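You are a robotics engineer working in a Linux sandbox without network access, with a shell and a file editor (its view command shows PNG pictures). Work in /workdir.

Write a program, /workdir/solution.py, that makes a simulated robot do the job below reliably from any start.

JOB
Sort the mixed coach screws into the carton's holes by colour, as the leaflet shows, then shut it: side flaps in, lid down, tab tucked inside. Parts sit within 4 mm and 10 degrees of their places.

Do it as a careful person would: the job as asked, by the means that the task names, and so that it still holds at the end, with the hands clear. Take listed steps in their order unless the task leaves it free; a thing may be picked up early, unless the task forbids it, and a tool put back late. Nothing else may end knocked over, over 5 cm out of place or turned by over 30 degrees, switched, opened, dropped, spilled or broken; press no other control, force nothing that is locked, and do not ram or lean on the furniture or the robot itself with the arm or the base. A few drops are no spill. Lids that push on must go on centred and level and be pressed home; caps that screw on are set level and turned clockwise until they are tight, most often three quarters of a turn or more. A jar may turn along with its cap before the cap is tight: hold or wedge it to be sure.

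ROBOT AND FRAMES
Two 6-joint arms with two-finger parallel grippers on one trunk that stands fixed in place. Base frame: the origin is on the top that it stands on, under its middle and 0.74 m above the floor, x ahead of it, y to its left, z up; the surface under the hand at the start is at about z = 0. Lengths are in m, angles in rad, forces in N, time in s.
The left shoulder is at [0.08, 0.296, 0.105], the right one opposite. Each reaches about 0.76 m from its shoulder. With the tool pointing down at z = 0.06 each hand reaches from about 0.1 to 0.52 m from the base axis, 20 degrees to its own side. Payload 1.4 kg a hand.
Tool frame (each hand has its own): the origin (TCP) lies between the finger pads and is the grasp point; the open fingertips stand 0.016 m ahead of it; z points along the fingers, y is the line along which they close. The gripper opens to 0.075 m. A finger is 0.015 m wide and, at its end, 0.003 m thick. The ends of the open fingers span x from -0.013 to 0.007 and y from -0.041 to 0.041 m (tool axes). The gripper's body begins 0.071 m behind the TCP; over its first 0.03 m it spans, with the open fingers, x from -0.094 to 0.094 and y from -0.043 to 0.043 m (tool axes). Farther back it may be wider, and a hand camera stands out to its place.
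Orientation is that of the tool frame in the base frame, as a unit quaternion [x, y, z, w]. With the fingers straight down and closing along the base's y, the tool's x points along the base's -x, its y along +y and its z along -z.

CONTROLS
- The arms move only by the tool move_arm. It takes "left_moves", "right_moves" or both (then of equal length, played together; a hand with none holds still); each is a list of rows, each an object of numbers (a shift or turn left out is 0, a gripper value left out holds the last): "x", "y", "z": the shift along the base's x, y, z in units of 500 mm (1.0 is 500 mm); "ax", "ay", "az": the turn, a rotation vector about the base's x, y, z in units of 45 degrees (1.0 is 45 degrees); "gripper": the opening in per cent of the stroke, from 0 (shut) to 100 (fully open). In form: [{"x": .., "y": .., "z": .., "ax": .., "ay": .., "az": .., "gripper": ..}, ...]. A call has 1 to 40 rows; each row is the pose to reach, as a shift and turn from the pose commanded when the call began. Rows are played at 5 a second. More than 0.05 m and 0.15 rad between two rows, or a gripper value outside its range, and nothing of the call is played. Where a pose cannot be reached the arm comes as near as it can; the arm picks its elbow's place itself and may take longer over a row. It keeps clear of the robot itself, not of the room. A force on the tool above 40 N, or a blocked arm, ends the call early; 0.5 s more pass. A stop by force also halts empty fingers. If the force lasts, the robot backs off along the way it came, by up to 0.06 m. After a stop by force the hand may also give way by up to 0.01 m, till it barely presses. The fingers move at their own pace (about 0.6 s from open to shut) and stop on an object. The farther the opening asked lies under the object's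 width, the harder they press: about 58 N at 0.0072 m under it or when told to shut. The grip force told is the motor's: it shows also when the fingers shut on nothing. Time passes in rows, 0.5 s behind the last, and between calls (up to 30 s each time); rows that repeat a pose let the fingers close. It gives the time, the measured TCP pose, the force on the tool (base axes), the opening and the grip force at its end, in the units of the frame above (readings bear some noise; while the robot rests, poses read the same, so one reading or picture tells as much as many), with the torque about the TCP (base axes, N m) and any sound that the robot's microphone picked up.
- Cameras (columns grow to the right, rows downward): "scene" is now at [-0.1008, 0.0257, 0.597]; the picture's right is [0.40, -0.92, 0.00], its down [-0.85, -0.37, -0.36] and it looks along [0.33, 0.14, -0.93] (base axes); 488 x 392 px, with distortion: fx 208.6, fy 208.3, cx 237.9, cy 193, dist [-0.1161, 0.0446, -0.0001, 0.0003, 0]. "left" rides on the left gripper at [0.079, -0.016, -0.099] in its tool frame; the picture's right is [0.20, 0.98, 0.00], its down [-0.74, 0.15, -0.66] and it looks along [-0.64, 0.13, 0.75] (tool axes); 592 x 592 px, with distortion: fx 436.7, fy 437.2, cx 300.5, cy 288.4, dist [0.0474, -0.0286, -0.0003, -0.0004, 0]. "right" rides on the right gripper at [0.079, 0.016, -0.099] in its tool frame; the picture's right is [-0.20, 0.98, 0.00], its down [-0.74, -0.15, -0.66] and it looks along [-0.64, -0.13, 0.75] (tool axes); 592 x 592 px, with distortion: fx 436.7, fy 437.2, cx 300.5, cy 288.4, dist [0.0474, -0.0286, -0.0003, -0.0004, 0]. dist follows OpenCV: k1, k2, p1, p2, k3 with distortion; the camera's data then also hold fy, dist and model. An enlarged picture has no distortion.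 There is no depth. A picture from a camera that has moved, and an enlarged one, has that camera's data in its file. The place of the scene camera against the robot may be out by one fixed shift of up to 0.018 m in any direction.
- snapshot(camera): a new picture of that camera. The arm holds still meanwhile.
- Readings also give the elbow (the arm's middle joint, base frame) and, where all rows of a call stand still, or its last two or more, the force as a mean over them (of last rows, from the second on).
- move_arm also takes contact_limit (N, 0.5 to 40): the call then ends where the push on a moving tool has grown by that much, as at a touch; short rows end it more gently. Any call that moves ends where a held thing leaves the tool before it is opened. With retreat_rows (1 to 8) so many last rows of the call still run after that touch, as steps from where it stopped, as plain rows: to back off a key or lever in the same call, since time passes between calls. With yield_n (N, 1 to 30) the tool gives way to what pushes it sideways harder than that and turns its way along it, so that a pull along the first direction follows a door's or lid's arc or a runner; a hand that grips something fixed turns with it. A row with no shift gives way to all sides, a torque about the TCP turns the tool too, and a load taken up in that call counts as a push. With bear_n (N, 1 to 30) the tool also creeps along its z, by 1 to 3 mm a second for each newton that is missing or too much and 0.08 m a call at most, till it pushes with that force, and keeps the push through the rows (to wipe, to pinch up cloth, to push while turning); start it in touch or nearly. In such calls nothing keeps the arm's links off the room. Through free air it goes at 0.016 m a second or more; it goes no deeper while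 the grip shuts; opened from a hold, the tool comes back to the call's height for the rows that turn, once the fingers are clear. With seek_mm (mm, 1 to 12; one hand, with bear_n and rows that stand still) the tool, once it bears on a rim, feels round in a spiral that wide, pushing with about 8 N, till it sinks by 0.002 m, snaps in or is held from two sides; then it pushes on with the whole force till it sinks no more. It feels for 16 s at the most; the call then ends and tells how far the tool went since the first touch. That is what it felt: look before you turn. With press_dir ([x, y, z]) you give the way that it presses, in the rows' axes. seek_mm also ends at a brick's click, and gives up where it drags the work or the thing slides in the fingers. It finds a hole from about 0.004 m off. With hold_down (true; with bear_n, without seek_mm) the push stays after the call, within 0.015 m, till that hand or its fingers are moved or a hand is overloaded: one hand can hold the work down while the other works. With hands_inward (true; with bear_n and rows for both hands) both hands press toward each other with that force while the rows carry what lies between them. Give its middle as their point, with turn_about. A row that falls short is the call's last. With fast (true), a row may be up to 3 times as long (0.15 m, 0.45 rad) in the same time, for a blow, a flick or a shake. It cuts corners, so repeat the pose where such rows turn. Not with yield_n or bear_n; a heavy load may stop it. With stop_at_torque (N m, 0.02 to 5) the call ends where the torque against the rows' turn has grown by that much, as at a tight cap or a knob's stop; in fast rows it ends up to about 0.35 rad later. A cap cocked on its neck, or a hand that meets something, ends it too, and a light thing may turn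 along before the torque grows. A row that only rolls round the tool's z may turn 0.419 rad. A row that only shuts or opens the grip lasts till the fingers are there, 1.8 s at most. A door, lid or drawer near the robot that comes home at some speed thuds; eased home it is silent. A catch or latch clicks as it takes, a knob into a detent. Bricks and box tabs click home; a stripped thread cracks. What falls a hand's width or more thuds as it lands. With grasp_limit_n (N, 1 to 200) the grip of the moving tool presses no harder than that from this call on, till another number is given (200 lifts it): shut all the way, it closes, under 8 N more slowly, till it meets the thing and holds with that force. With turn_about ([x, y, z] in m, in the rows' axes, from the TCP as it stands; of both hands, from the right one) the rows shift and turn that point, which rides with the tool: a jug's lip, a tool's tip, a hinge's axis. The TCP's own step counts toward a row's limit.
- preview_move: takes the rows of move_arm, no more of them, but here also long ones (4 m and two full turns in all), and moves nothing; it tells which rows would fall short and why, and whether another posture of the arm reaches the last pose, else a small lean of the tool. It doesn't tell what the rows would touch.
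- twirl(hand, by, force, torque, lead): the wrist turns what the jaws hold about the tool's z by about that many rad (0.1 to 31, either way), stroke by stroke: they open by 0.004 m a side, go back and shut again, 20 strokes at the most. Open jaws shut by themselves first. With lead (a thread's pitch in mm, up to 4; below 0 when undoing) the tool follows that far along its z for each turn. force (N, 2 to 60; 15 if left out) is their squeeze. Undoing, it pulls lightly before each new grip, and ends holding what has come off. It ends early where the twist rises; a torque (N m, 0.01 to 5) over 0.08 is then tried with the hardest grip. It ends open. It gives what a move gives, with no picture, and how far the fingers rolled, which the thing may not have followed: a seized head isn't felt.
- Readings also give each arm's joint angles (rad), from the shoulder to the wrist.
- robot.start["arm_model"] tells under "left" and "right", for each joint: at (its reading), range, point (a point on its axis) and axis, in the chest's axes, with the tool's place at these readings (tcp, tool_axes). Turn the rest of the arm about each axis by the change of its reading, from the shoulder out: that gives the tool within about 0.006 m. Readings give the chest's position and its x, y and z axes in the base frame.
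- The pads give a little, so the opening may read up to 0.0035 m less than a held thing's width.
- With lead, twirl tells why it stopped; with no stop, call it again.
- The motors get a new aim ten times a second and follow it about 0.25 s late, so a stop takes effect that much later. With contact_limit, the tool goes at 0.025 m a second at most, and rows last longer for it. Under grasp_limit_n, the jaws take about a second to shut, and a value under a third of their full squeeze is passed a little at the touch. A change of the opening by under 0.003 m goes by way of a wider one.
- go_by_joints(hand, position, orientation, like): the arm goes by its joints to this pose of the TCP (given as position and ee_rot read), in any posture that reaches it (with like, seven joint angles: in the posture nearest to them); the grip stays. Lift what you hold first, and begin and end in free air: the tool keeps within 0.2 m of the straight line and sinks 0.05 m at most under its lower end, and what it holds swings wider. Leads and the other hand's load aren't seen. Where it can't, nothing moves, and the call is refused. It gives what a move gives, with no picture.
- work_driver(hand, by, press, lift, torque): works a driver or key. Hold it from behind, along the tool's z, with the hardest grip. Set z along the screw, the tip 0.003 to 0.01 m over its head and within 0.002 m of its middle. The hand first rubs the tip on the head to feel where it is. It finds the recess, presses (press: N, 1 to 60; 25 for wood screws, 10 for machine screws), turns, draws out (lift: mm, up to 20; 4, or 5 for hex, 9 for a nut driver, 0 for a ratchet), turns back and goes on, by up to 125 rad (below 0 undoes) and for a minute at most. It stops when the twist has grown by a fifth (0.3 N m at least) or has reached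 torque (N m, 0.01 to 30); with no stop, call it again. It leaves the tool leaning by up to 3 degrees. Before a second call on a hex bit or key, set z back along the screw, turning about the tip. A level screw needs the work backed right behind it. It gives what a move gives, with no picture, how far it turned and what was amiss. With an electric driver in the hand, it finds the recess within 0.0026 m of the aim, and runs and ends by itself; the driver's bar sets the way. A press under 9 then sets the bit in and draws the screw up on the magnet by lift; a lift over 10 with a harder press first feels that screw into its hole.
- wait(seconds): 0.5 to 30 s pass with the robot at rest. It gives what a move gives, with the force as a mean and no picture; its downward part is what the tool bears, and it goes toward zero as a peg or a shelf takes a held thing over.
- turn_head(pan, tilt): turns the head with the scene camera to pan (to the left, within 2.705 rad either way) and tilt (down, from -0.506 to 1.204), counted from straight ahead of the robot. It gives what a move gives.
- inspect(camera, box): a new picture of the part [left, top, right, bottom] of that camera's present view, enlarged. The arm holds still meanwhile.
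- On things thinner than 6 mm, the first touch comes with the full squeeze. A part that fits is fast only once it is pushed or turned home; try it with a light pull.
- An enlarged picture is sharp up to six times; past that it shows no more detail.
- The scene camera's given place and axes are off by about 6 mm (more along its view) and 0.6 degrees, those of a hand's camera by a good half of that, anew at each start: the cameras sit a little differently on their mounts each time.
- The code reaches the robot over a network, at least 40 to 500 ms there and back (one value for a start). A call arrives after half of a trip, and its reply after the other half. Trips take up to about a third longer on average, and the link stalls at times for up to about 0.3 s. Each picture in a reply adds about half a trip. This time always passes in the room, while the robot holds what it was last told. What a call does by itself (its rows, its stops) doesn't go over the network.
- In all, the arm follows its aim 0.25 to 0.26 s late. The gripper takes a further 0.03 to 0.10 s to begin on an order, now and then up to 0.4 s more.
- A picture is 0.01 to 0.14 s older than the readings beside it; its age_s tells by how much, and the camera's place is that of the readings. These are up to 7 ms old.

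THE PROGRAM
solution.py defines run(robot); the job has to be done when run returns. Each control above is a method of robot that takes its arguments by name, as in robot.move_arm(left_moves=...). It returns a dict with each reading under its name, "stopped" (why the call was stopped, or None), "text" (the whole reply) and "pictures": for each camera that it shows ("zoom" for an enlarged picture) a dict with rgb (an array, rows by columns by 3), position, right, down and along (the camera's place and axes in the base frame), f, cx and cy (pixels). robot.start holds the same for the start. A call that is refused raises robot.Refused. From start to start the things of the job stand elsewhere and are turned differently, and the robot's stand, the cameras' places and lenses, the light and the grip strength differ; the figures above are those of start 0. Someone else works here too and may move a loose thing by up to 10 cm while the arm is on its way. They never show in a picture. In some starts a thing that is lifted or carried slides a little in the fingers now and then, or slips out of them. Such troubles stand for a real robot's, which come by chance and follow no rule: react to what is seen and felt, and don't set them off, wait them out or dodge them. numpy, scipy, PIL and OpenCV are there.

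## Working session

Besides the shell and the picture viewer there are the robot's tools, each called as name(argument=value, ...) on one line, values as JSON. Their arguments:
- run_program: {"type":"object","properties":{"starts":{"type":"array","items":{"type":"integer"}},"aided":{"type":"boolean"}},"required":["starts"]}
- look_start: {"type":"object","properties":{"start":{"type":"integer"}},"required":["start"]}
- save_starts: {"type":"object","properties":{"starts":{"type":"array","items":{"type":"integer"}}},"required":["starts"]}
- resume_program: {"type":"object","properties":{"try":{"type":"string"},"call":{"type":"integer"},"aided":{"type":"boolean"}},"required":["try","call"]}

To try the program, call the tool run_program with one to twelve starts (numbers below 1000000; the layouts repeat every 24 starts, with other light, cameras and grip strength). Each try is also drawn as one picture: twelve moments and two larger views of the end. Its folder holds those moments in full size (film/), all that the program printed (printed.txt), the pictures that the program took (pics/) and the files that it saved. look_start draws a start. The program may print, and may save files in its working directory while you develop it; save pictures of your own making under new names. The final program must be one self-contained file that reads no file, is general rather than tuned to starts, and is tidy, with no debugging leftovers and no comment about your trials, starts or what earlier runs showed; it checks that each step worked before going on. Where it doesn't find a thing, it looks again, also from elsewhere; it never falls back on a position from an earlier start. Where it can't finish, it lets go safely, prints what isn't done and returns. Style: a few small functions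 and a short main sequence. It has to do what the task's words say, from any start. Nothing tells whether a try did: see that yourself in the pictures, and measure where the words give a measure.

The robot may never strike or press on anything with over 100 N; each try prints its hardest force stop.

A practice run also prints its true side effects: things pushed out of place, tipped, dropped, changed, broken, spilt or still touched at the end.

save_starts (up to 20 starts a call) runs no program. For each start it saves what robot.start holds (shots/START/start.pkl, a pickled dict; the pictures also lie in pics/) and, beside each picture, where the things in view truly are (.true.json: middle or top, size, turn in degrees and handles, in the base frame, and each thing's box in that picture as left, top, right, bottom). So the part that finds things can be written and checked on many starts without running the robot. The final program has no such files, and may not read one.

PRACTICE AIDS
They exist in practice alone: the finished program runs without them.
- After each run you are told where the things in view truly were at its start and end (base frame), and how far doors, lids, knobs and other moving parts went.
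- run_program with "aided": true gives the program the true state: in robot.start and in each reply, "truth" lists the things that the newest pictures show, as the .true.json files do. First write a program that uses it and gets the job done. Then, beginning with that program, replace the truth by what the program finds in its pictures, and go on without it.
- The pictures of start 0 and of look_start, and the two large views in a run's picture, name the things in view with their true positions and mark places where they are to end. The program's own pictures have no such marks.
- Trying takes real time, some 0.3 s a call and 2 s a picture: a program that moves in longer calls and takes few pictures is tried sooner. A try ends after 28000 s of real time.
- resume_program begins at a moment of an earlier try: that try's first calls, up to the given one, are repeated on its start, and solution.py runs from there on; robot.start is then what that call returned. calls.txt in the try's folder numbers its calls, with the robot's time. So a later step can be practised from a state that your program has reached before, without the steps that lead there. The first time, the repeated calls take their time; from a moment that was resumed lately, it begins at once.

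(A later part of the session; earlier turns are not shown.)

```bash
cd /workdir; ls; wc -l src/*.py; cat dev/build.sh; cat src/a_base.py src/b_kin.py src/c_belief.py
```

```text
dev
pics
runs
shots
solution.py
src
start0
  187 src/a_base.py
   61 src/b_kin.py
   53 src/c_belief.py
  135 src/d_arm.py
  144 src/e_things.py
  198 src/f_view.py
  107 src/g_scene.py
  203 src/h_sort.py
  156 src/i_shut.py
   52 src/z_main.py
 1296 total
#!/bin/bash
cd /workdir
cat src/*.py "$@" > solution.py
python3 -c "import ast,sys;ast.parse(open('solution.py').read())"
"""Sort coach screws into their carton by colour and shut the carton.

The scene camera finds the things and checks each step; the hand cameras guide the fingers.
Every picture of a known thing also refines the errors of the arms' readings and the cameras.
Lengths are in metres; the angles in the tables below and in attitude() are in degrees.
"""
import contextlib
import functools
import itertools

import cv2
import numpy as np
from scipy import ndimage
from scipy.spatial.distance import cdist
from scipy.spatial.transform import Rotation

MM = 0.001
DEG = np.pi / 180

# The carton's frame: x along the front to the right, y towards the lid, z up from the table.
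HOLES = [np.array([x, y, 28.5]) * MM for x in (-51, -17, 17, 51) for y in (20, -20)]
HOLE_COLOURS = ["yellow"] * 4 + ["black"] * 2 + ["zinc"] * 2
INSERT_Z = 28.5 * MM
CARDS = {"left": (39, 34.5), "right": (39, 34.5), "lid": (75, 86), "tab": (72, 15.3)}  # mm: half width, length
OPEN = {"left": 132, "right": 138, "lid": 128, "tab": 36}
AJAR, HOME = 35, 2.2  # where a creased flap or lid comes to rest, and the most that a shut lid stands open
# Tucking, stage by stage: the y of the front and of the rear fingertip, and their height (mm).
TUCK = ((-59, 13, 115), (-59, 13, 76), (-52, 16, 75.5), (-46, 19, 75), (-37.5, 21, 75), (-37.5, 21, 68),
        (-37.5, 21, 56), (-39.5, 21, 51), (-42.5, 21, 46), (-47, 21, 46), (-47, 21, 62), (-50, 21, 120))
TUCK_SHIFTS = (0, 1.5, -1.5, 3)  # mm along y, from one try to the next

# The blocks, and the screws, whose frame lies in the middle of the head with z down the shank.
BLOCK_HALF, BLOCK_Z = 55 * MM, 28 * MM
SOCKETS = [np.array([x, y, 28]) * MM for x in (-25, 25) for y in (-25, 25)]
HEAD_FLATS, HEAD_HALF, TIP = 13 * MM, 2.8 * MM, 43.2 * MM
HEAD_IN_BLOCK, HEAD_IN_CARTON = 49.2 * MM, 47.2 * MM

# The hand, in the tool frame.
STROKE = 75 * MM
FINGERTIP, FINGER_CORNER = np.array([0, 0, 16]) * MM, np.array([6, 0, 16]) * MM
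GRIP_POINT = np.array([-2, 0, 6]) * MM
PICK_GAP, RELEASE_GAP = 28 * MM, 20 * MM
ROW_UNITS = np.array([0.5] * 3 + [np.pi / 4] * 3)
REST = {"left": np.array([-0.3, -0.8, 1.95, 0.5, 1.57, 0]), "right": np.array([0, -0.8, 1.95, 0.5, 1.57, 0])}

ATTEMPTS = 10
LOOKOUTS = ((0.3, 0), (0.3, 0), (0.05, 0.5), (0.55, -0.25))  # by attempt: the head's pan, the left arm's swing


class Trouble(Exception):
    """A step did not work."""


# ---------------------------------------------------------------- geometry

def frame(position=(0, 0, 0), turn=(0, 0, 0)):
    """A 4 x 4 pose from a position and a rotation vector or matrix."""
    pose = np.eye(4)
    turn = np.asarray(turn, float)
    pose[:3, :3] = turn if turn.ndim == 2 else cv2.Rodrigues(turn)[0]
    pose[:3, 3] = position
    return pose


def inverse(pose):
    return frame(-pose[:3, :3].T @ pose[:3, 3], pose[:3, :3].T)


def apply(pose, points):
    return np.asarray(points) @ pose[:3, :3].T + pose[:3, 3]


def on_table(x, y, yaw):
    return frame((x, y, 0), (0, 0, yaw))


def yaw_of(pose):
    return np.arctan2(pose[1, 0], pose[0, 0])


def raised(pose, height):
    return frame((0, 0, height)) @ pose


def difference(start, end):
    """Shift and rotation vector, in the outer frame's axes, that lead from one pose to another."""
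    turn = Rotation.from_matrix(end[:3, :3] @ start[:3, :3].T).as_rotvec()
    return np.concatenate([end[:3, 3] - start[:3, 3], turn])


def moved(pose, step):
    return frame(pose[:3, 3] + step[:3], frame(turn=step[3:])[:3, :3] @ pose[:3, :3])


def attitude(heading, lean=0, roll=0):
    """The tool pointing down, its camera looking along `heading`, its fingers leant that way."""
    turn = Rotation.from_euler("ZYX", [heading, -lean, roll], degrees=True).as_matrix()
    return turn @ np.diag([-1.0, 1, -1])


def tool_at(point, turn, tool_point):
    """The tool pose with this rotation that brings a point of the tool to a place."""
    return frame(point - turn @ tool_point, turn)


def box(pose, low, high):
    """A box between two corners (mm) of a frame, as its inverse pose and half sizes."""
    low, high = np.array(low) * MM, np.array(high) * MM
    return inverse(pose @ frame((low + high) / 2)), (high - low) / 2


def clearance(balls, boxes):
    """The least distance between balls (x, y, z, radius) and boxes."""
    poses, halves = map(np.array, zip(*boxes))
    local = balls[:, :3] @ poses[:, :3, :3].transpose(0, 2, 1) + poses[:, None, :3, 3]
    outside = np.abs(local) - halves[:, None]
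    distance = np.linalg.norm(np.maximum(outside, 0), axis=2) + np.minimum(outside.max(2), 0)
    return (distance - balls[:, 3]).min()


def spacing(balls, others):
    """The least distance between two sets of balls."""
    return (cdist(balls[:, :3], others[:, :3]) - balls[:, 3:] - others[:, 3]).min()


def hidden(eye, points, boxes):
    """Which of the points a box hides from the eye."""
    result = np.zeros(len(points), bool)
    for pose, half in boxes:
        start = apply(pose, eye)
        ray = apply(pose, points) - start + 1e-9
        near, far = (-half - start) / ray, (half - start) / ray
        enter, leave = np.minimum(near, far).max(1), np.maximum(near, far).min(1)
        result |= (enter < leave) & (enter < 0.995) & (leave > 0)
    return result


# ---------------------------------------------------------------- shapes

def hinge(part, angles):
    """The frame of a flap, the lid or the tab in the carton's: x along the fold, y along the card."""
    if part == "tab":
        return hinge("lid", angles) @ frame((0, CARDS["lid"][1] * MM, 0), ((angles["tab"] - 90) * DEG, 0, 0))
    place, yaw = {"left": ((-75, 0, 57), -90), "right": ((75, 0, 57), 90),
                  "lid": ((0, 45, 58), 180)}[part]
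    return frame(np.array(place) * MM, (0, 0, yaw * DEG)) @ frame(turn=(angles[part] * DEG, 0, 0))


def screw_boxes(screw):
    return [box(screw, (-7.5, -6.5, -2.8), (7.5, 6.5, 2.8)), box(screw, (-4, -4, 0), (4, 4, 43))]


def upright(pose, place, height):
    """The pose of a screw that stands at a place of a thing, its flats facing the thing's x."""
    return pose @ frame((*place[:2], height), attitude(90))


@functools.lru_cache
def hand_balls(gap, side):
    """Balls that fill the fingers, the gripper's body and the camera, in the tool frame."""
    balls = []
    for back in (2.5, 7, 13, 20, 28, 37, 47, 58, 70):
        thick = np.interp(back, (0, 28, 80), (2.5, 7, 28))
        edge = np.interp(back, (0, 22, 55, 61, 71), (-5.5, -24, -54, -64, -95))
        radius = max(0.6 * thick, 2.5)
        for x in np.linspace(edge + radius, 6 - radius, int((6 - edge) / (1.7 * radius)) + 1):
            balls += [(x, way * (gap / MM + thick) / 2, 16 - back, radius) for way in (-1, 1)]
    wide = max(gap / MM / 2 + 14, 34)
    balls += [(x, y, -80, 17) for x in np.linspace(-81, -7, 4) for y in np.linspace(-wide, wide, 4)]
    balls += [(-44, 0, z, 32) for z in (-110, -145, -180)]
    out = 1 if side == "right" else -1
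    balls += [(x, out * (x + 44) / 7.3, -116, 9) for x in (0, 20, 40, 60)] + [(88, out * 18, -111, 20)]
    return np.array(balls) * MM


SURROUNDINGS = [box(np.eye(4), *corners) for corners in (
    ((-900, -900, -50), (900, 900, 0)),  # the table
    ((-50, -50, 0), (50, 50, 25)), ((-25, -25, 0), (25, 25, 600)),  # the scene camera's pole
    ((25, 265, 0), (95, 335, 70)), ((25, -335, 0), (95, -265, 70)),  # the arms' feet
    ((540, -900, 0), (900, 900, 900)), ((-900, -900, 0), (900, -445, 900)))]  # the ends of the work space
UNKNOWN_PLACE = (0.05, 0.05, 0.3)
SCREW_BALLS = np.array([(0, 0, 0, 7.5)] + [(0, 0, z, 4) for z in (10, 17, 24, 31, 39)]) * MM


def placed(pose, balls):
    return np.c_[apply(pose, balls[:, :3]), balls[:, 3]]



# ---------------------------------------------------------------- arms

class Chain:
    """The kinematics of one arm: from joint readings, given their errors, to true poses and back."""

    JOINTS = [0, 1, 3, 4, 5, 6]
    # Errors: offsets and play of the joints, sag of shoulder and wrist, shift and tilt of the foot.
    EXPECTED = np.r_[np.zeros(12), 0.012, 0.015, np.zeros(5)]
    SPREAD = np.r_[[0.022] * 6, [0.0013] * 6, 0.008, 0.005, 0.006, 0.004, 0.003, 0.008, 0.012]
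    EXACT = np.zeros(19)

    def __init__(self, start, side):
        model, chest = start["arm_model"][side], np.array(start["chest position"])
        self.zero = np.array(model["at"])[self.JOINTS]
        self.low, self.high = np.array(model["range"])[self.JOINTS].T
        self.points = np.array(model["point"])[self.JOINTS] + chest
        axes = np.array(model["axis"])[self.JOINTS]
        self.axes = axes / np.linalg.norm(axes, axis=1, keepdims=True)
        turn = Rotation.from_matrix(np.array(model["tool_axes"]).T).as_matrix()
        self.tool = frame(np.array(model["tcp"]) + chest, turn)

    def links(self, joints, errors=EXACT):
        """The tool's pose, and each joint's point and axis."""
        sag = (0, errors[12] * np.sin(joints[1]), 0, errors[13] * np.sin(sum(joints[1:4])), 0, 0)
        angles = joints - self.zero + errors[:6] + errors[6:12] + sag
        turn, shift, points, axes = cv2.Rodrigues(np.append(errors[17:19], 0))[0], errors[14:17], [], []
        for point, axis, angle in zip(self.points, self.axes, angles):
            points.append(turn @ point + shift)
            axes.append(turn @ axis)
            turn = turn @ cv2.Rodrigues(axis * angle)[0]
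            shift = points[-1] - turn @ point
        return frame(shift, turn) @ self.tool, np.array(points), np.array(axes)

    def pose(self, joints, errors=EXACT):
        return self.links(joints, errors)[0]

    def solve(self, goal, joints=None, errors=EXACT):
        """Joint readings for a tool pose, regardless of the joints' ranges; None if there are none."""
        if joints is None:
            wrist = apply(goal, (-0.044, 0, -0.17)) - self.points[0]
            joints = np.array([np.arctan2(wrist[1], wrist[0]) * self.axes[0, 2], 0.1, 1.8, 1, 1.57, 0])
        weight = np.array([1, 1, 1, 0.2, 0.2, 0.2])
        for _ in range(20):
            pose, points, axes = self.links(joints, errors)
            error = difference(pose, goal) * weight
            if np.abs(error).max() < 3e-5:
                return joints
            jacobian = np.hstack([np.cross(axes, pose[:3, 3] - points), axes]) * weight
            step = np.linalg.solve(jacobian @ jacobian.T + 1e-5 * np.eye(6), jacobian @ error)
            joints = joints + step * min(1, 0.6 / np.abs(step).max())
        return None

    def margin(self, joints):
        """How far (rad) the joints are from their ends, and the arm from a singular posture."""
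        if joints is None:
            return -1
        _, points, axes = self.links(joints)
        wrist_out = (points[4] - points[0])[:2] @ (axes[1, 1], -axes[1, 0])
        return min((joints - self.low).min(), (self.high - joints).min(), joints[2] / 2 - 0.25, 4 * wrist_out - 0.12)


class Belief:
    """A Kalman filter over named entries: errors of the arms and cameras, places of the things."""

    def __init__(self):
        self.slots, self.mean, self.cov = {}, np.zeros(0), np.zeros((0, 0))

    def __getitem__(self, name):
        return self.mean[self.slots[name]]

    def copy(self):
        twin = Belief()
        twin.adopt(self)
        return twin

    def adopt(self, other):
        self.slots, self.mean, self.cov = dict(other.slots), other.mean.copy(), other.cov.copy()

    def reset(self, name, value, spread):
        """Begin an entry anew."""
        if name not in self.slots:
            self.slots[name] = len(self.mean) + np.arange(len(spread))
            self.mean, self.cov = (np.pad(part, (0, len(spread))) for part in (self.mean, self.cov))
        self.drift(name, spread, keep=0)
        self.mean[self.slots[name]] = value

    def drift(self, name, spread, keep=1, part=slice(None)):
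        """Let an entry, or a part of it, keep only a share of its value and change by chance."""
        slot = self.slots[name][part]
        self.mean[slot] *= keep
        self.cov[slot] *= keep
        self.cov[:, slot] *= keep
        self.cov[slot, slot] += np.square(spread)

    def given(self, misfit, names, start=None, outlier=np.inf):
        """The belief after a measurement, and how many standard deviations off that was.

        misfit(belief) gives the measurement's errors in standard deviations; it depends on `names`.
        """
        trial, prior = (start or self).copy(), np.linalg.inv(self.cov)
        for _ in range(3):
            errors = misfit(trial)
            slope = np.zeros((len(trial.mean), len(errors)))
            for index in np.concatenate([self.slots[name] for name in names]):
                trial.mean[index] += 1e-5
                slope[index] = (misfit(trial) - errors) / 1e-5
                trial.mean[index] -= 1e-5
            weighted = slope / (1 + (errors / outlier) ** 2)
            trial.cov = np.linalg.inv(prior + weighted @ slope.T)
            trial.mean += trial.cov @ (prior @ (self.mean - trial.mean) - weighted @ errors)
        shift = trial.mean - self.mean
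        return trial, np.sqrt(shift @ prior @ shift + (misfit(trial) ** 2).sum())
```

```bash
cd /workdir; cat src/d_arm.py src/e_things.py
```

```text
class Arm:
    """One arm. Its poses are the true ones as far as the belief knows; its joint angles are as read."""

    def __init__(self, scene, side):
        start = scene.robot.start
        self.scene, self.side, self.chain = scene, side, Chain(start, side)
        scene.belief.reset(side, Chain.EXPECTED, Chain.SPREAD)
        scene.belief.reset(side + " camera", 0, [3.5 * MM] * 3 + [0.3 * DEG] * 3)
        self.held, self.colour = None, None  # a held screw's pose in the tool frame, and its colour
        self.shunned = []  # postures in which something went wrong
        self.joints = self.chain.zero
        self.read(start)
        self.mount = inverse(self.chain.pose(self.joints)) @ camera_pose(start["pictures"][side])

    def read(self, reply):
        angles = np.array(reply[self.side + "_joint angles"])[Chain.JOINTS]
        turn = Rotation.from_quat(reply[self.side + "_ee_rot"]).as_matrix()
        finer = self.chain.solve(frame(reply[self.side + "_position"], turn), angles)
        keep = np.exp(-np.abs(angles - self.joints).max() / 0.3)  # the play changes as the arm moves
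        self.scene.belief.drift(self.side, Chain.SPREAD[6:12] * np.sqrt(1 - keep ** 2), keep, slice(6, 12))
        self.joints = angles if finer is None else finer
        self.gap, self.force = reply[self.side + "_finger_gap"], np.array(reply[self.side + "_ft_force"])
        if self.held is not None and self.gap < HEAD_FLATS / 2:
            self.held = None
            raise Trouble("the screw slipped out of the fingers")

    @property
    def errors(self):
        return self.scene.belief[self.side]

    @property
    def pose(self):
        return self.chain.pose(self.joints, self.errors)

    def solve(self, goal, near=None):
        return self.chain.solve(goal, near, self.errors)

    def balls(self, joints, gap=None, held=None):
        """Balls that fill the upper arm (five), the forearm and wrist (seven), the hand and a held screw."""
        tool, points, axes = self.chain.links(joints, self.errors)
        line = np.vstack([points[1] + np.outer(np.arange(5) / 4, points[2] - points[1]),
                          points[2] + np.outer(np.arange(1, 6) / 5, points[3] - points[2]),
                          points[4], points[4] - 0.03 * axes[4] * axes[0, 2]])
        hand = hand_balls(round(self.gap if gap is None else gap, 3), self.side)
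        screw = [] if held is None else [placed(tool @ held, SCREW_BALLS)]
        return np.vstack([np.column_stack([line, [0.05, 0.04, 0.04, 0.04, 0.05] + [0.04] * 7]), placed(tool, hand)] + screw)

    def room(self, joints, obstacles, gap=None, held=None):
        """How far the arm in a posture is from boxes and balls, and its hand from its upper arm."""
        boxes, others = obstacles
        balls = self.balls(joints, gap, held)
        return min(clearance(balls[1:], boxes), spacing(balls, others), spacing(balls[12:], balls[:5]))

    def glide(self, start, end, pace=1.0):
        """Joint angles, row by row, from one posture to another."""
        poses = [self.chain.pose(joints) for joints in np.linspace(start, end, 5)]
        steps = np.array([difference(*pair) for pair in zip(poses, poses[1:])]).reshape(-1, 2, 3)
        rows = 4 * (np.linalg.norm(steps, axis=2) / (0.036, 0.12)).max() / pace
        return list(np.linspace(start, end, int(rows) + 2)[1:])

    def route(self, end):
        """A way to a posture that keeps clear of everything: straight, or by a small detour."""
        start = self.joints
        room = functools.partial(self.room, obstacles=self.scene.obstacles(self), held=self.held)
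        ends = [(self.chain.pose(joints)[:3, 3], room(joints) - 0.3 * abs(room(joints)) - MM) for joints in (start, end)]

        def free(joints):
            place = self.chain.pose(joints)[:3, 3]
            needed = min(tight + 0.15 * np.linalg.norm(place - near) for near, tight in ends)
            return room(joints) >= min(15 * MM, needed)

        lift, chance = np.array([0, -0.6, -0.2, -0.2, 0, 0]), np.random.default_rng(0)
        for detour in np.linspace(0, 1, 150):
            stops = [start + (end - start) * share + detour * (lift + 0.5 * chance.normal(size=6))
                     for share in (0.15, 0.85)]
            legs = list(zip([start] + stops, stops + [end]))
            if min(map(self.chain.margin, stops)) >= min(0.05, self.chain.margin(start), self.chain.margin(end)) and all(
                    free(joints) for leg in legs for joints in self.glide(*leg, pace=0.4)):
                return [joints for leg in legs for joints in self.glide(*leg)]
        raise Trouble(f"the {self.side} arm finds no free way")

    def line(self, *goals, step=15 * MM):
        """Joint angles, row by row, that take the tool straight through these poses."""
        pose, path = self.pose, [self.joints]
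        for goal in goals:
            change = difference(pose, goal)
            rows = int(max(np.linalg.norm(change[:3]) / step, np.linalg.norm(change[3:]) / 0.1)) + 1
            for share in np.arange(1, rows + 1) / rows:
                path.append(self.solve(moved(pose, change * share), path[-1]))
                if self.chain.margin(path[-1]) < min(0.005, self.chain.margin(self.joints) - 0.005):
                    raise Trouble(f"the {self.side} arm does not reach")
            pose = goal
        return path[1:]

    def rows(self, path, gap):
        """The rows of move_arm for a path. As it begins at the reading, they make up for any lag."""
        grip = {} if gap is None else {"gripper": float(min(100 * gap / STROKE, 100))}
        steps = [difference(self.chain.pose(path[0]), self.chain.pose(joints)) for joints in path[1:]]
        return [dict(zip(("x", "y", "z", "ax", "ay", "az"), map(float, step / ROW_UNITS)), **grip)
                for step in steps]

    def play(self, path, gap=None, **options):
        return self.scene.play({self: path}, gap, **options)

    def go(self, *goals, step=15 * MM, gap=None, **options):
        return self.play(self.line(*goals, step=step), gap, **options)

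    def press(self, *goals, step, gap=None):
        """Go on against a touch. The next move then begins at the aim and not at the reading."""
        path = self.line(*goals, step=step)
        self.play(path, gap)
        self.joints = path[-1]

    def travel(self, goal):
        end = self.solve(goal)
        if self.chain.margin(end) < 0.02:
            raise Trouble(f"the {self.side} arm does not reach")
        self.play(self.route(end))

    def settle(self, goal):
        """Bring the tool exactly to a pose nearby."""
        for _ in range(4):
            if np.abs(difference(self.pose, goal) * (1, 1, 1, 0.05, 0.05, 0.05)).max() < 0.6 * MM:
                return
            self.go(goal)

    def grip(self, gap, **options):
        self.play([self.joints] * 2, gap, **options)

    def rest(self):
        """Stand upright, out of the other arm's and the scene camera's way."""
        if np.abs(self.joints - REST[self.side]).max() > 0.1:
            self.play(self.route(REST[self.side]))


# ---------------------------------------------------------------- things

def trace(corners, step=3):
    """Short pieces of edge along a line through corners (mm). Seen from outside, the side on
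    their right is the lighter one."""
    corners, pieces = np.array(corners, float), []
    for start, end in zip(corners, corners[1:]):
        count = max(1, round(np.linalg.norm(end - start) / step))
        shares = ((np.arange(count) + 0.5) / count)[:, None, None] + [[0], [0.001]]
        pieces.append(start + shares * (end - start))
    return np.concatenate(pieces) * MM


def patch(left, right, near, far, z, dark=True):
    """The edge of a rectangle (mm) that is darker or lighter than what lies around it."""
    corners = [(left, near, z), (right, near, z), (right, far, z), (left, far, z), (left, near, z)]
    return trace(corners if dark else corners[::-1])


def ring(centre, radius, count=12):
    """The edge of a dark disc."""
    angles = np.arange(count)[:, None] * 2 * np.pi / count + [0, 0.01]
    return centre + radius * np.dstack([np.cos(angles), np.sin(angles), 0 * angles])


# The edges that the carton is known by. Those of the lid and the tab are given in the lid's frame.
HOLE_RIMS = [ring(place, 4.5 * MM) for place in HOLES]
LABELS = [patch(-68.4, -0.6, -8, 8, 28.5), patch(1, 33, -8, 8, 28.5), patch(35, 68.2, -8, 8, 28.5, dark=False)]
FRONT_STRIPE = apply(frame(turn=(90 * DEG, 0, 0)), patch(-74.5, 74.5, 39.6, 50.2, 45.2))
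LID_PRINT = np.concatenate([trace([(-75.3, 75, 1.3), (-75.3, 0, 1.3), (75.3, 0, 1.3), (75.3, 75, 1.3)]),
                            patch(-73.4, 73.4, 10.5, 26.3, 1.3)])
TAB_FOLD, TAB_EDGE = trace([(-62, 86, 1), (62, 86, 1)]), trace([(-62, 95.6, -12), (62, 95.6, -12)])
# Where the colour of a screw and of the carton's insert is read.
HEAD_SPOTS = np.vstack([ring((0, 0, -HEAD_HALF), radius * MM)[:, 0] for radius in (2, 3.5, 5)])
SHANK_SPOTS = np.vstack([ring((0, 0, depth * MM), 2.5 * MM, 6)[:, 0] for depth in range(0, 20, 3)])
INSERT_SPOTS = np.array([(x * MM, y * MM, INSERT_Z) for x in (-34, 0, 34) for y in (-14, 14, 30)])


def blueness(rgb):
    """Tells the table from card and wood, and their lit faces from the dark ones."""
    return (rgb[..., 2] - rgb[..., 0]) / (rgb.mean(2) / 2 + rgb.mean() / 2 + 5)


class Thing:
    """Something on the table, with edges for the cameras to find and boxes for the arms to avoid."""

    contrast, covered = staticmethod(blueness), False

    def __init__(self, belief, name):
        self.belief, self.name, self.screws = belief, name, {}
        self.names = (name,)  # the entries of the belief that the place of its edges depends on

    @property
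    def pose(self):
        return on_table(*self.belief[self.name])


class Block(Thing):
    """A block with four sockets; `screws` gives the colour of the screw in each full one."""

    radius, level, tile, turns = 90 * MM, BLOCK_Z, 0.16, np.arange(-135, -45, 6) * DEG
    EDGE = trace([(55, -53, 0), (55, 53, 0)])

    def screw(self, socket):
        return upright(self.pose, SOCKETS[socket], HEAD_IN_BLOCK)

    def edges(self, eye, belief):
        sides = []
        for side in (frame(turn=(0, 0, quarter * np.pi / 2)) for quarter in range(4)):
            face = (eye @ side[:3, 0] - BLOCK_HALF) / eye[2]  # how much of this side shows
            for height in (BLOCK_Z,) if face < 0.01 else (BLOCK_Z, 0) if face > 0.15 else ():
                sides.append(apply(side, self.EDGE + (0, 0, height)))
        return np.concatenate(sides)

    def boxes(self, pose):
        return [box(pose, (-54.9, -54.9, 0.1), (54.9, 54.9, 27.9))] + [
            part for socket in self.screws for part in screw_boxes(upright(pose, SOCKETS[socket], HEAD_IN_BLOCK))]


class Carton(Thing):
    """The carton; `screws` gives the colour in each full hole, `flaps` how far each flap is open."""

    radius, tile, turns = 90 * MM, 0.32, np.arange(-160, -20, 5) * DEG

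    def __init__(self, belief, name):
        super().__init__(belief, name)
        self.names, self.flaps = (name, "lid"), {part: OPEN[part] for part in ("left", "right")}
        self.shifts = itertools.cycle(TUCK_SHIFTS)
        self.expect_lid(OPEN["lid"])

    def expect_lid(self, angle):
        self.belief.reset("lid", angle * DEG, [4 * DEG])

    @property
    def angles(self):
        return {**OPEN, **self.flaps, "lid": self.belief["lid"][0] / DEG}

    @property
    def covered(self):
        """Whether the lid hides the inside, so that the carton is known by the lid's print."""
        return self.angles["lid"] < 60

    @property
    def level(self):
        return 70 * MM if self.covered else INSERT_Z

    def contrast(self, rgb):
        return blueness(rgb) if self.covered else np.log(rgb[..., 2] + 10)

    def screw(self, hole):
        return upright(self.pose, HOLES[hole], HEAD_IN_CARTON)

    def edges(self, eye, belief):
        if not self.covered:
            return np.concatenate([rim for hole, rim in enumerate(HOLE_RIMS) if hole not in self.screws] + LABELS)
        lid = hinge("lid", {"lid": belief["lid"][0] / DEG})
        if eye[1] > -0.1:
            return apply(lid, LID_PRINT)
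        end = TAB_EDGE if self.angles["lid"] > 15 else TAB_FOLD
        return np.concatenate([apply(lid, LID_PRINT), apply(lid, end), FRONT_STRIPE])

    def boxes(self, pose, without=None):
        walls = [box(pose, (-75, y, 0), (75, y + 1, 56)) for y in (-45, 44)]
        walls += [box(pose, (x, -45, 0), (x + 1, 45, 56)) for x in (-75, 74)]
        cards = [box(pose @ hinge(part, self.angles), (-half, 0, -0.5), (half, length, 0.5))
                 for part, (half, length) in CARDS.items() if part != without]
        return [box(pose, (-75, -45, 0), (75, 45, 28))] + walls + cards + [
            part for hole in self.screws for part in screw_boxes(upright(pose, HOLES[hole], HEAD_IN_CARTON))]


class Leaflet(Thing):
    """The leaflet on its stand; its frame lies in the middle of its lower edge."""

    radius, level, tile, turns = 350 * MM, 0, 0.16, np.arange(-120, -58, 3) * DEG
    SHEET = frame(turn=(63 * DEG, 0, 0))
    EDGE = apply(SHEET, trace([(-210, 100, 0), (-210, 0, 0), (210, 0, 0), (210, 100, 0)], 6))

    def edges(self, eye, belief):
        return self.EDGE

    def boxes(self, pose):
        return [box(pose @ self.SHEET, (-209, 1, -40), (209, 297, -1))]
```

```bash
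cd /workdir; cat src/f_view.py src/g_scene.py
```

```text
# ---------------------------------------------------------------- seeing

def camera_pose(picture):
    turn = np.array([picture[axis] for axis in ("right", "down", "along")]).T
    return frame(picture["position"], Rotation.from_matrix(turn).as_matrix())


def sample(image, pixels):
    return ndimage.map_coordinates(image, (pixels[..., 1], pixels[..., 0]), order=1, mode="nearest")


def normals(pieces):
    """Unit vectors to the lighter side of pieces of edge in a picture."""
    along = pieces[:, 1] - pieces[:, 0]
    return along[:, ::-1] * (-1, 1) / np.linalg.norm(along, axis=1, keepdims=True)


class View:
    """A picture and the camera that took it: the scene camera, or that of an arm."""

    def __init__(self, scene, picture, arm=None):
        self.scene, self.arm = scene, arm
        self.names = (arm.side + " camera", arm.side) if arm else ("scene camera",)
        self.rgb, self.stated = picture["rgb"].astype(np.float32), camera_pose(picture)
        if arm:  # count the camera's stated place from the tool
            self.joints, self.stated = arm.joints, inverse(arm.chain.pose(arm.joints)) @ self.stated
        self.focal = np.array([picture["f"], picture.get("fy", picture["f"])])
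        self.centre, self.dist = np.array([picture["cx"], picture["cy"]]), picture.get("dist", (0, 0))
        self.free = self.free_of(np.vstack([a.balls(a.joints, held=a.held) for a in scene.arms.values()]))

    def pose(self, belief=None):
        belief = belief or self.scene.belief
        pose = self.stated @ frame(*belief[self.names[0]].reshape(2, 3))
        return self.arm.chain.pose(self.joints, belief[self.arm.side]) @ pose if self.arm else pose

    def pixels(self, points, belief=None):
        local = apply(inverse(self.pose(belief)), points)
        flat = local[..., :2] / np.maximum(local[..., 2:], MM)
        square = np.minimum((flat ** 2).sum(-1, keepdims=True), 3)
        return flat * (1 + self.dist[0] * square + self.dist[1] * square ** 2) * self.focal + self.centre

    def scale(self, points, belief=None):
        """Pixels a metre at these points."""
        return self.focal[0] / np.maximum(apply(inverse(self.pose(belief)), points)[..., 2], MM)

    def free_of(self, balls):
        """A mask of the pixels that these balls do not cover."""
        free = np.pad(np.ones(np.array(self.rgb.shape[:2]) - 8, np.uint8), 4)
        for pixel, scale, radius in zip(self.pixels(balls[:, :3]), self.scale(balls[:, :3]), balls[:, 3]):
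            if self.focal[0] / scale > radius + 15 * MM:
                cv2.circle(free, tuple(map(int, pixel)), int(scale * (radius + 2 * MM)), 0, -1)
        return free

    def search(self, thing, centre, reach, turns):
        """The best match of a thing's edges within reach of a place, as its score and x, y, yaw."""
        cell, eye, middle = thing.radius / 60, self.pose()[:3, 3], np.array([*centre, thing.level])
        steps = np.arange(-int(reach / cell) - 60, int(reach / cell) + 61) * cell
        places = middle + np.dstack(np.meshgrid(steps, -steps, [0]))
        pixels = self.pixels(places)
        blur = max(0.5, self.scale(middle) * cell / 2)
        plan = sample(cv2.GaussianBlur(thing.contrast(self.rgb), None, min(blur, 6)), pixels)
        covered = hidden(eye, places.reshape(-1, 3), self.scene.boxes(without=thing)).reshape(plan.shape)
        free = (sample(self.free, pixels) * ~ndimage.binary_dilation(covered, iterations=2)).astype(np.float32)
        slope = np.dstack(np.gradient(cv2.GaussianBlur(plan, None, 1.0))[::-1])
        slope *= free[..., None] / np.sqrt((slope ** 2).sum(2, keepdims=True) + 0.03 ** 2)
        best = (-np.inf, None)
        for turn in turns:
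            pose = on_table(*centre, turn)
            edges = apply(pose, thing.edges(apply(inverse(pose), eye), self.scene.belief))
            edges = edges[~hidden(eye, edges[:, 0], thing.boxes(pose))]
            edges = eye + (edges - eye) * (eye[2] - thing.level) / (eye[2] - edges[..., 2:])
            pieces = (edges - middle)[..., :2] * (1, -1) / cell + 60
            pieces, model = pieces[np.abs(pieces[:, 0] - 60).max(1) < 60], np.zeros((121, 121, 2), np.float32)
            np.add.at(model, tuple(pieces[:, 0].round().astype(int).T[::-1]), normals(pieces))
            seen = cv2.matchTemplate(free, np.linalg.norm(model, axis=2), cv2.TM_CCORR)
            scores = cv2.matchTemplate(slope, model, cv2.TM_CCORR) / np.sqrt(np.maximum(seen, 0) + 10)
            _, score, _, (column, row) = cv2.minMaxLoc(scores)
            if score > best[0]:
                best = score, np.array([centre[0] + steps[column + 60], centre[1] - steps[row + 60], turn])
        return best

    def match(self, image, edges, belief, reach):
        """Where edges (base frame) show in the picture: the pixels, normals, and which were found."""
        pieces, span = self.pixels(edges, belief), max(1.5, reach * np.median(self.scale(edges[:, 0], belief)))
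        across, steps = normals(pieces), np.arange(-int(4 * span) - 4, int(4 * span) + 5) / 4
        profile = sample(image, pieces[:, :1] + steps[:, None] * across[:, None])
        rise, steps = profile[:, 8:] - profile[:, :-8], steps[4:-4]
        peak = (rise * (1 - 0.3 * (steps / span) ** 2)).argmax(1)
        found = (rise.max(1) > 0.08) & (peak > 0) & (peak < len(steps) - 1)
        return pieces[:, 0] + steps[peak, None] * across, across, found

    def fit(self, thing, prior, reaches=(4 * MM, 2.5 * MM, 1.5 * MM, 1 * MM)):
        """Refine a belief by the thing's edges. Gives it, and the count and share of edges that fit."""
        image, belief, good = cv2.GaussianBlur(thing.contrast(self.rgb), None, 0.8), prior, []
        others = self.scene.boxes(without=thing)
        for reach in reaches:
            pose, eye = on_table(*belief[thing.name]), self.pose(belief)[:3, 3]
            model = functools.partial(thing.edges, apply(inverse(pose), eye))
            edges = apply(pose, model(belief))
            screens = others if thing.covered else others + thing.boxes(pose)
            shown = (sample(self.free, self.pixels(edges[:, 0], belief)) > 0) & ~hidden(eye, edges[:, 0], screens)
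            targets, across, found = self.match(image, edges, belief, reach)
            found &= shown
            if found.sum() < 12:
                return prior, 0, 0
            scale = np.median(self.scale(edges[:, 0], belief))
            noise = (0.3 + 0.1 * MM * scale) * np.sqrt(found.sum() / 12)

            def misfit(trial):
                pixels = self.pixels(apply(on_table(*trial[thing.name]), model(trial)[found, 0]), trial)
                return ((pixels - targets[found]) * across[found]).sum(1) / noise

            tolerance = max(0.7, reach * scale / 2.5) / noise
            belief, _ = prior.given(misfit, self.names + thing.names, belief, tolerance)
            good = np.abs(misfit(belief)) < 1.5 * tolerance
        return belief, good.sum(), good.sum() / shown.sum()

    def locate(self, thing, reach=30 * MM, turn=10 * DEG):
        """Find a thing near its believed place and learn from that. Tells whether it was found."""
        place = self.scene.belief[thing.name]
        _, seen = self.search(thing, place[:2], reach, place[2] + np.arange(-turn, turn + 0.01, 2.5 * DEG))
        marks = np.array([(x, y, thing.level) for x in (-0.04, 0.04) for y in (-0.03, 0.03)])
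        pixels = self.pixels(apply(on_table(*seen), marks))
        noise = 4 * MM * self.scale(apply(on_table(*seen), marks))[:, None]

        def misfit(trial):
            return ((self.pixels(apply(on_table(*trial[thing.name]), marks), trial) - pixels) / noise).ravel()

        stayed, shifted = self.scene.belief.copy(), self.scene.belief.copy()
        stayed.drift(thing.name, (0.2 * MM, 0.2 * MM, 0.1 * DEG))
        shifted.reset(thing.name, seen, UNKNOWN_PLACE)
        fitted, count, share = None, 0, 0
        for belief in (stayed, shifted):
            rough, surprise = belief.given(misfit, (*self.names, thing.name))
            if surprise < 4 and share < 0.85:
                result = self.fit(thing, rough)
                self.scene.note("locate", self.names[-1], thing.name, *result[1:], surprise, "MOVED" * (belief is shifted))
                if result[1] > 1.15 * count:
                    fitted, count, share = result
        if count >= 20 and share >= 0.55:
            self.scene.belief.adopt(fitted)
        return count >= 20 and share >= 0.55

    def gauge_lid(self, carton):
        """Get a first idea of how far the lid of a covered carton stands open."""
        x, y, yaw = self.scene.belief[carton.name]

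        def score(angle):
            carton.expect_lid(angle)
            return self.search(carton, (x, y), 30 * MM, yaw + np.arange(-10, 11, 2.5) * DEG)[0]

        carton.expect_lid(max(range(0, 56, 4), key=score))

    def colours(self, points):
        return np.array([sample(channel, self.pixels(points)) for channel in np.moveaxis(self.rgb, 2, 0)]) + 10

    def screw_colour(self, screw, wood):
        """The name of the colour of a screw that stands on something brown; None if no screw is there."""
        _, green, blue = self.colours(apply(screw, np.vstack([HEAD_SPOTS, SHANK_SPOTS])))
        if np.percentile(1 - blue / green, 90) > 0.47:  # glare may whiten the head, but not the shank
            return "yellow"
        red, green, _ = np.median(self.colours(apply(screw, HEAD_SPOTS)), axis=1)
        return None if green < 0.83 * red else "zinc" if green > 0.8 * wood[0] else "black"

    def hole_is_filled(self, carton, hole):
        """Whether something other than the insert shows where the head of a screw belongs."""
        insert = np.median(self.colours(apply(carton.pose, INSERT_SPOTS)), axis=1, keepdims=True)
        change = np.log(self.colours(apply(carton.screw(hole), HEAD_SPOTS)) / insert)
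        self.scene.note("filled", hole, np.median(np.linalg.norm(change - 0.6 * change.mean(0), axis=0)))
        return np.median(np.linalg.norm(change - 0.6 * change.mean(0), axis=0)) > 0.15

    def flap_is_folded(self, carton, part):
        """Whether a flap shows its white outside over the carton, in contrast to the lid's brown inside."""
        shades = []
        for card, angle in ((part, AJAR), ("lid", carton.angles["lid"])):
            points = [(x * MM, y * MM, 0) for x in range(-30, 31, 10) for y in (14, 20, 26)]
            red, _, blue = self.colours(apply(carton.pose @ hinge(card, {card: angle}), points))
            shades.append(np.median(blue / red))
        self.scene.note("flap", part, shades[0] / shades[1])
        return shades[0] > 1.2 * shades[1]

    def fingertips(self, backdrop):
        """Learn how a hand's camera sits from where the open fingertips darken a view taken with shut fingers."""
        belief, arm, shade = self.scene.belief, self.arm, (self.rgb.max(2) + 1) / (backdrop.rgb.max(2) + 1)
        tips = apply(arm.pose, [(6 * MM, way * (arm.gap / 2 + 1.4 * MM), 15 * MM) for way in (-1, 1)])
        seen = []
        for left, top in self.pixels(tips).astype(int) - 45:
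            window = cv2.resize(shade[top:top + 90, left:left + 90], None, fx=4, fy=4)
            labels, _ = ndimage.label(window < (np.percentile(window, 2) + np.median(window)) / 2)
            rows, columns = np.nonzero(labels == 1 + np.bincount(labels.ravel())[1:].argmax())
            seen.append((left + (columns[rows < rows.min() + 8].mean() + 0.5) / 4 - 0.5, top + rows.min() / 4 - 0.5))
        fitted, surprise = belief.given(lambda trial: (self.pixels(tips, trial) - seen).ravel() / 0.8, self.names[:1])
        self.scene.note("tips", self.names[1], surprise, fitted[self.names[0]][:3] / MM)
        if surprise < 4.5:
            belief.adopt(fitted)
        return surprise < 4.5


class Scene:
    """The robot and the things around it."""

    def __init__(self, robot):
        self.robot, self.belief, self.things = robot, Belief(), []
        self.belief.reset("scene camera", 0, [10 * MM] * 3 + [0.7 * DEG] * 3)
        self.arms = {side: Arm(self, side) for side in ("left", "right")}
        self.carton, self.leaflet = Carton(self.belief, "carton"), Leaflet(self.belief, "leaflet")
        self.blocks = [Block(self.belief, name) for name in ("first block", "second block")]
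        self.overview = None

    def note(self, *words):
        pass

    def boxes(self, without=None):
        return [part for thing in self.things if thing is not without for part in thing.boxes(thing.pose)]

    def nearest_arm(self, thing):
        return self.arms["left" if thing.pose[1, 3] > self.carton.pose[1, 3] else "right"]

    def obstacles(self, arm, without=None, resting=False):
        """The boxes and the balls that an arm has to keep clear of."""
        other, = (other for other in self.arms.values() if other is not arm)
        return SURROUNDINGS + self.boxes(without), other.balls(REST[other.side] if resting else other.joints)

    def play(self, paths, gap=None, **options):
        """Move the arms along paths of joint angles. Tells whether a touch ended the move."""
        count = max(map(len, paths.values()))
        paths = {arm: [arm.joints] + path + path[-1:] * (count - len(path)) for arm, path in paths.items()}
        for first in range(0, count, 40):
            moves = {arm.side + "_moves": arm.rows(path[first:first + 41], gap) for arm, path in paths.items()}
            reply = self.robot.move_arm(**moves, **options)
            for arm in self.arms.values():
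                arm.read(reply)
            if reply["stopped"] and "contact_limit" in options:
                return True
            if reply["stopped"] or "out of reach" in reply["text"]:
                raise Trouble(f"a move ended early: {reply['stopped'] or 'out of reach'}")
        return False

    def look(self, arm=None):
        name = arm.side if arm else "scene"
        return View(self, self.robot.snapshot(camera=name)["pictures"][name], arm)

    def zoom(self, centre, radius):
        """An enlarged picture of a place from the scene camera."""
        size = np.array(self.overview.rgb.shape[1::-1])
        half = size * np.clip(radius * self.overview.scale(centre) / size[1], 1 / 12, 0.5)
        middle = np.clip(self.overview.pixels(centre), half, size - half)
        reply = self.robot.inspect(camera="scene", box=[int(value) for value in (*(middle - half), *(middle + half))])
        return View(self, reply["pictures"]["zoom"])

    def sight(self, thing):
        """Look closely at a thing with the scene camera. Gives the view, or None if the thing is not there."""
        view = self.zoom(apply(thing.pose, (0, 0, thing.level)), thing.radius + 20 * MM)
        if thing.covered:
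            view.gauge_lid(thing)
        return view if view.locate(thing) else None

    def find(self, thing):
        """Look for a thing all over the table with the scene camera, and add it to the known ones."""
        places = itertools.product(np.arange(0.06, 0.38, thing.tile) + thing.tile / 2,
                                   np.arange(-0.38, 0.58, thing.tile) + thing.tile / 2)
        matches = [self.overview.search(thing, place, 0.55 * thing.tile, thing.turns) for place in places]
        ranked = [place for _, place in sorted(matches, key=lambda match: -match[0])
                  if all(np.linalg.norm(place[:2] - other.pose[:2, 3]) > 0.09 for other in self.things)]
        last_seen = [self.belief[thing.name]] if thing.covered else []
        for place in last_seen + ranked[:3]:
            self.belief.reset(thing.name, place, UNKNOWN_PLACE)
            if view := self.sight(thing):
                self.things.append(thing)
                return view
        raise Trouble(f"the {thing.name} is not to be seen")

    def rest(self, but=None):
        for arm in sorted(self.arms.values(), key=lambda arm: -arm.pose[2, 3]):
            if arm is not but:
                arm.rest()

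    def survey(self, pan, swing):
        """Find the things and the colours of the screws in the blocks, with the arms out of the way."""
        left = self.arms["left"]
        left.play(left.route(REST["left"] + (swing, 0, 0, 0, 0, 0)))
        self.robot.turn_head(pan=pan, tilt=1.05)
        self.belief.drift("scene camera", [3 * MM] * 3 + [0.2 * DEG] * 3)
        self.overview, self.things = self.look(), []
        self.find(self.carton)
        for block in self.blocks:
            self.find(block)
            view = self.zoom(apply(block.pose, (0, 0, BLOCK_Z)), 75 * MM)
            wood = np.median(view.colours(apply(block.pose, ring((0, 0, BLOCK_Z), 45 * MM, 24)[:, 0])), axis=1)
            block.screws = {socket: name for socket in range(4) if (name := view.screw_colour(block.screw(socket), wood))}
            self.note("colours", block.screws)
        self.find(self.leaflet)
        colours = [colour for thing in self.things for colour in thing.screws.values()]
        if sorted(colours + [arm.colour for arm in self.arms.values() if arm.held is not None]) != sorted(HOLE_COLOURS):
            raise Trouble("not every screw is to be seen")

    def review(self):
        """A view of the carton from the scene camera, with the arms out of the way."""
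        self.rest()
        self.belief.drift(self.carton.name, (4 * MM, 4 * MM, 2 * DEG))
        if view := self.sight(self.carton):
            return view
        raise Trouble("the carton is not where it was")
```

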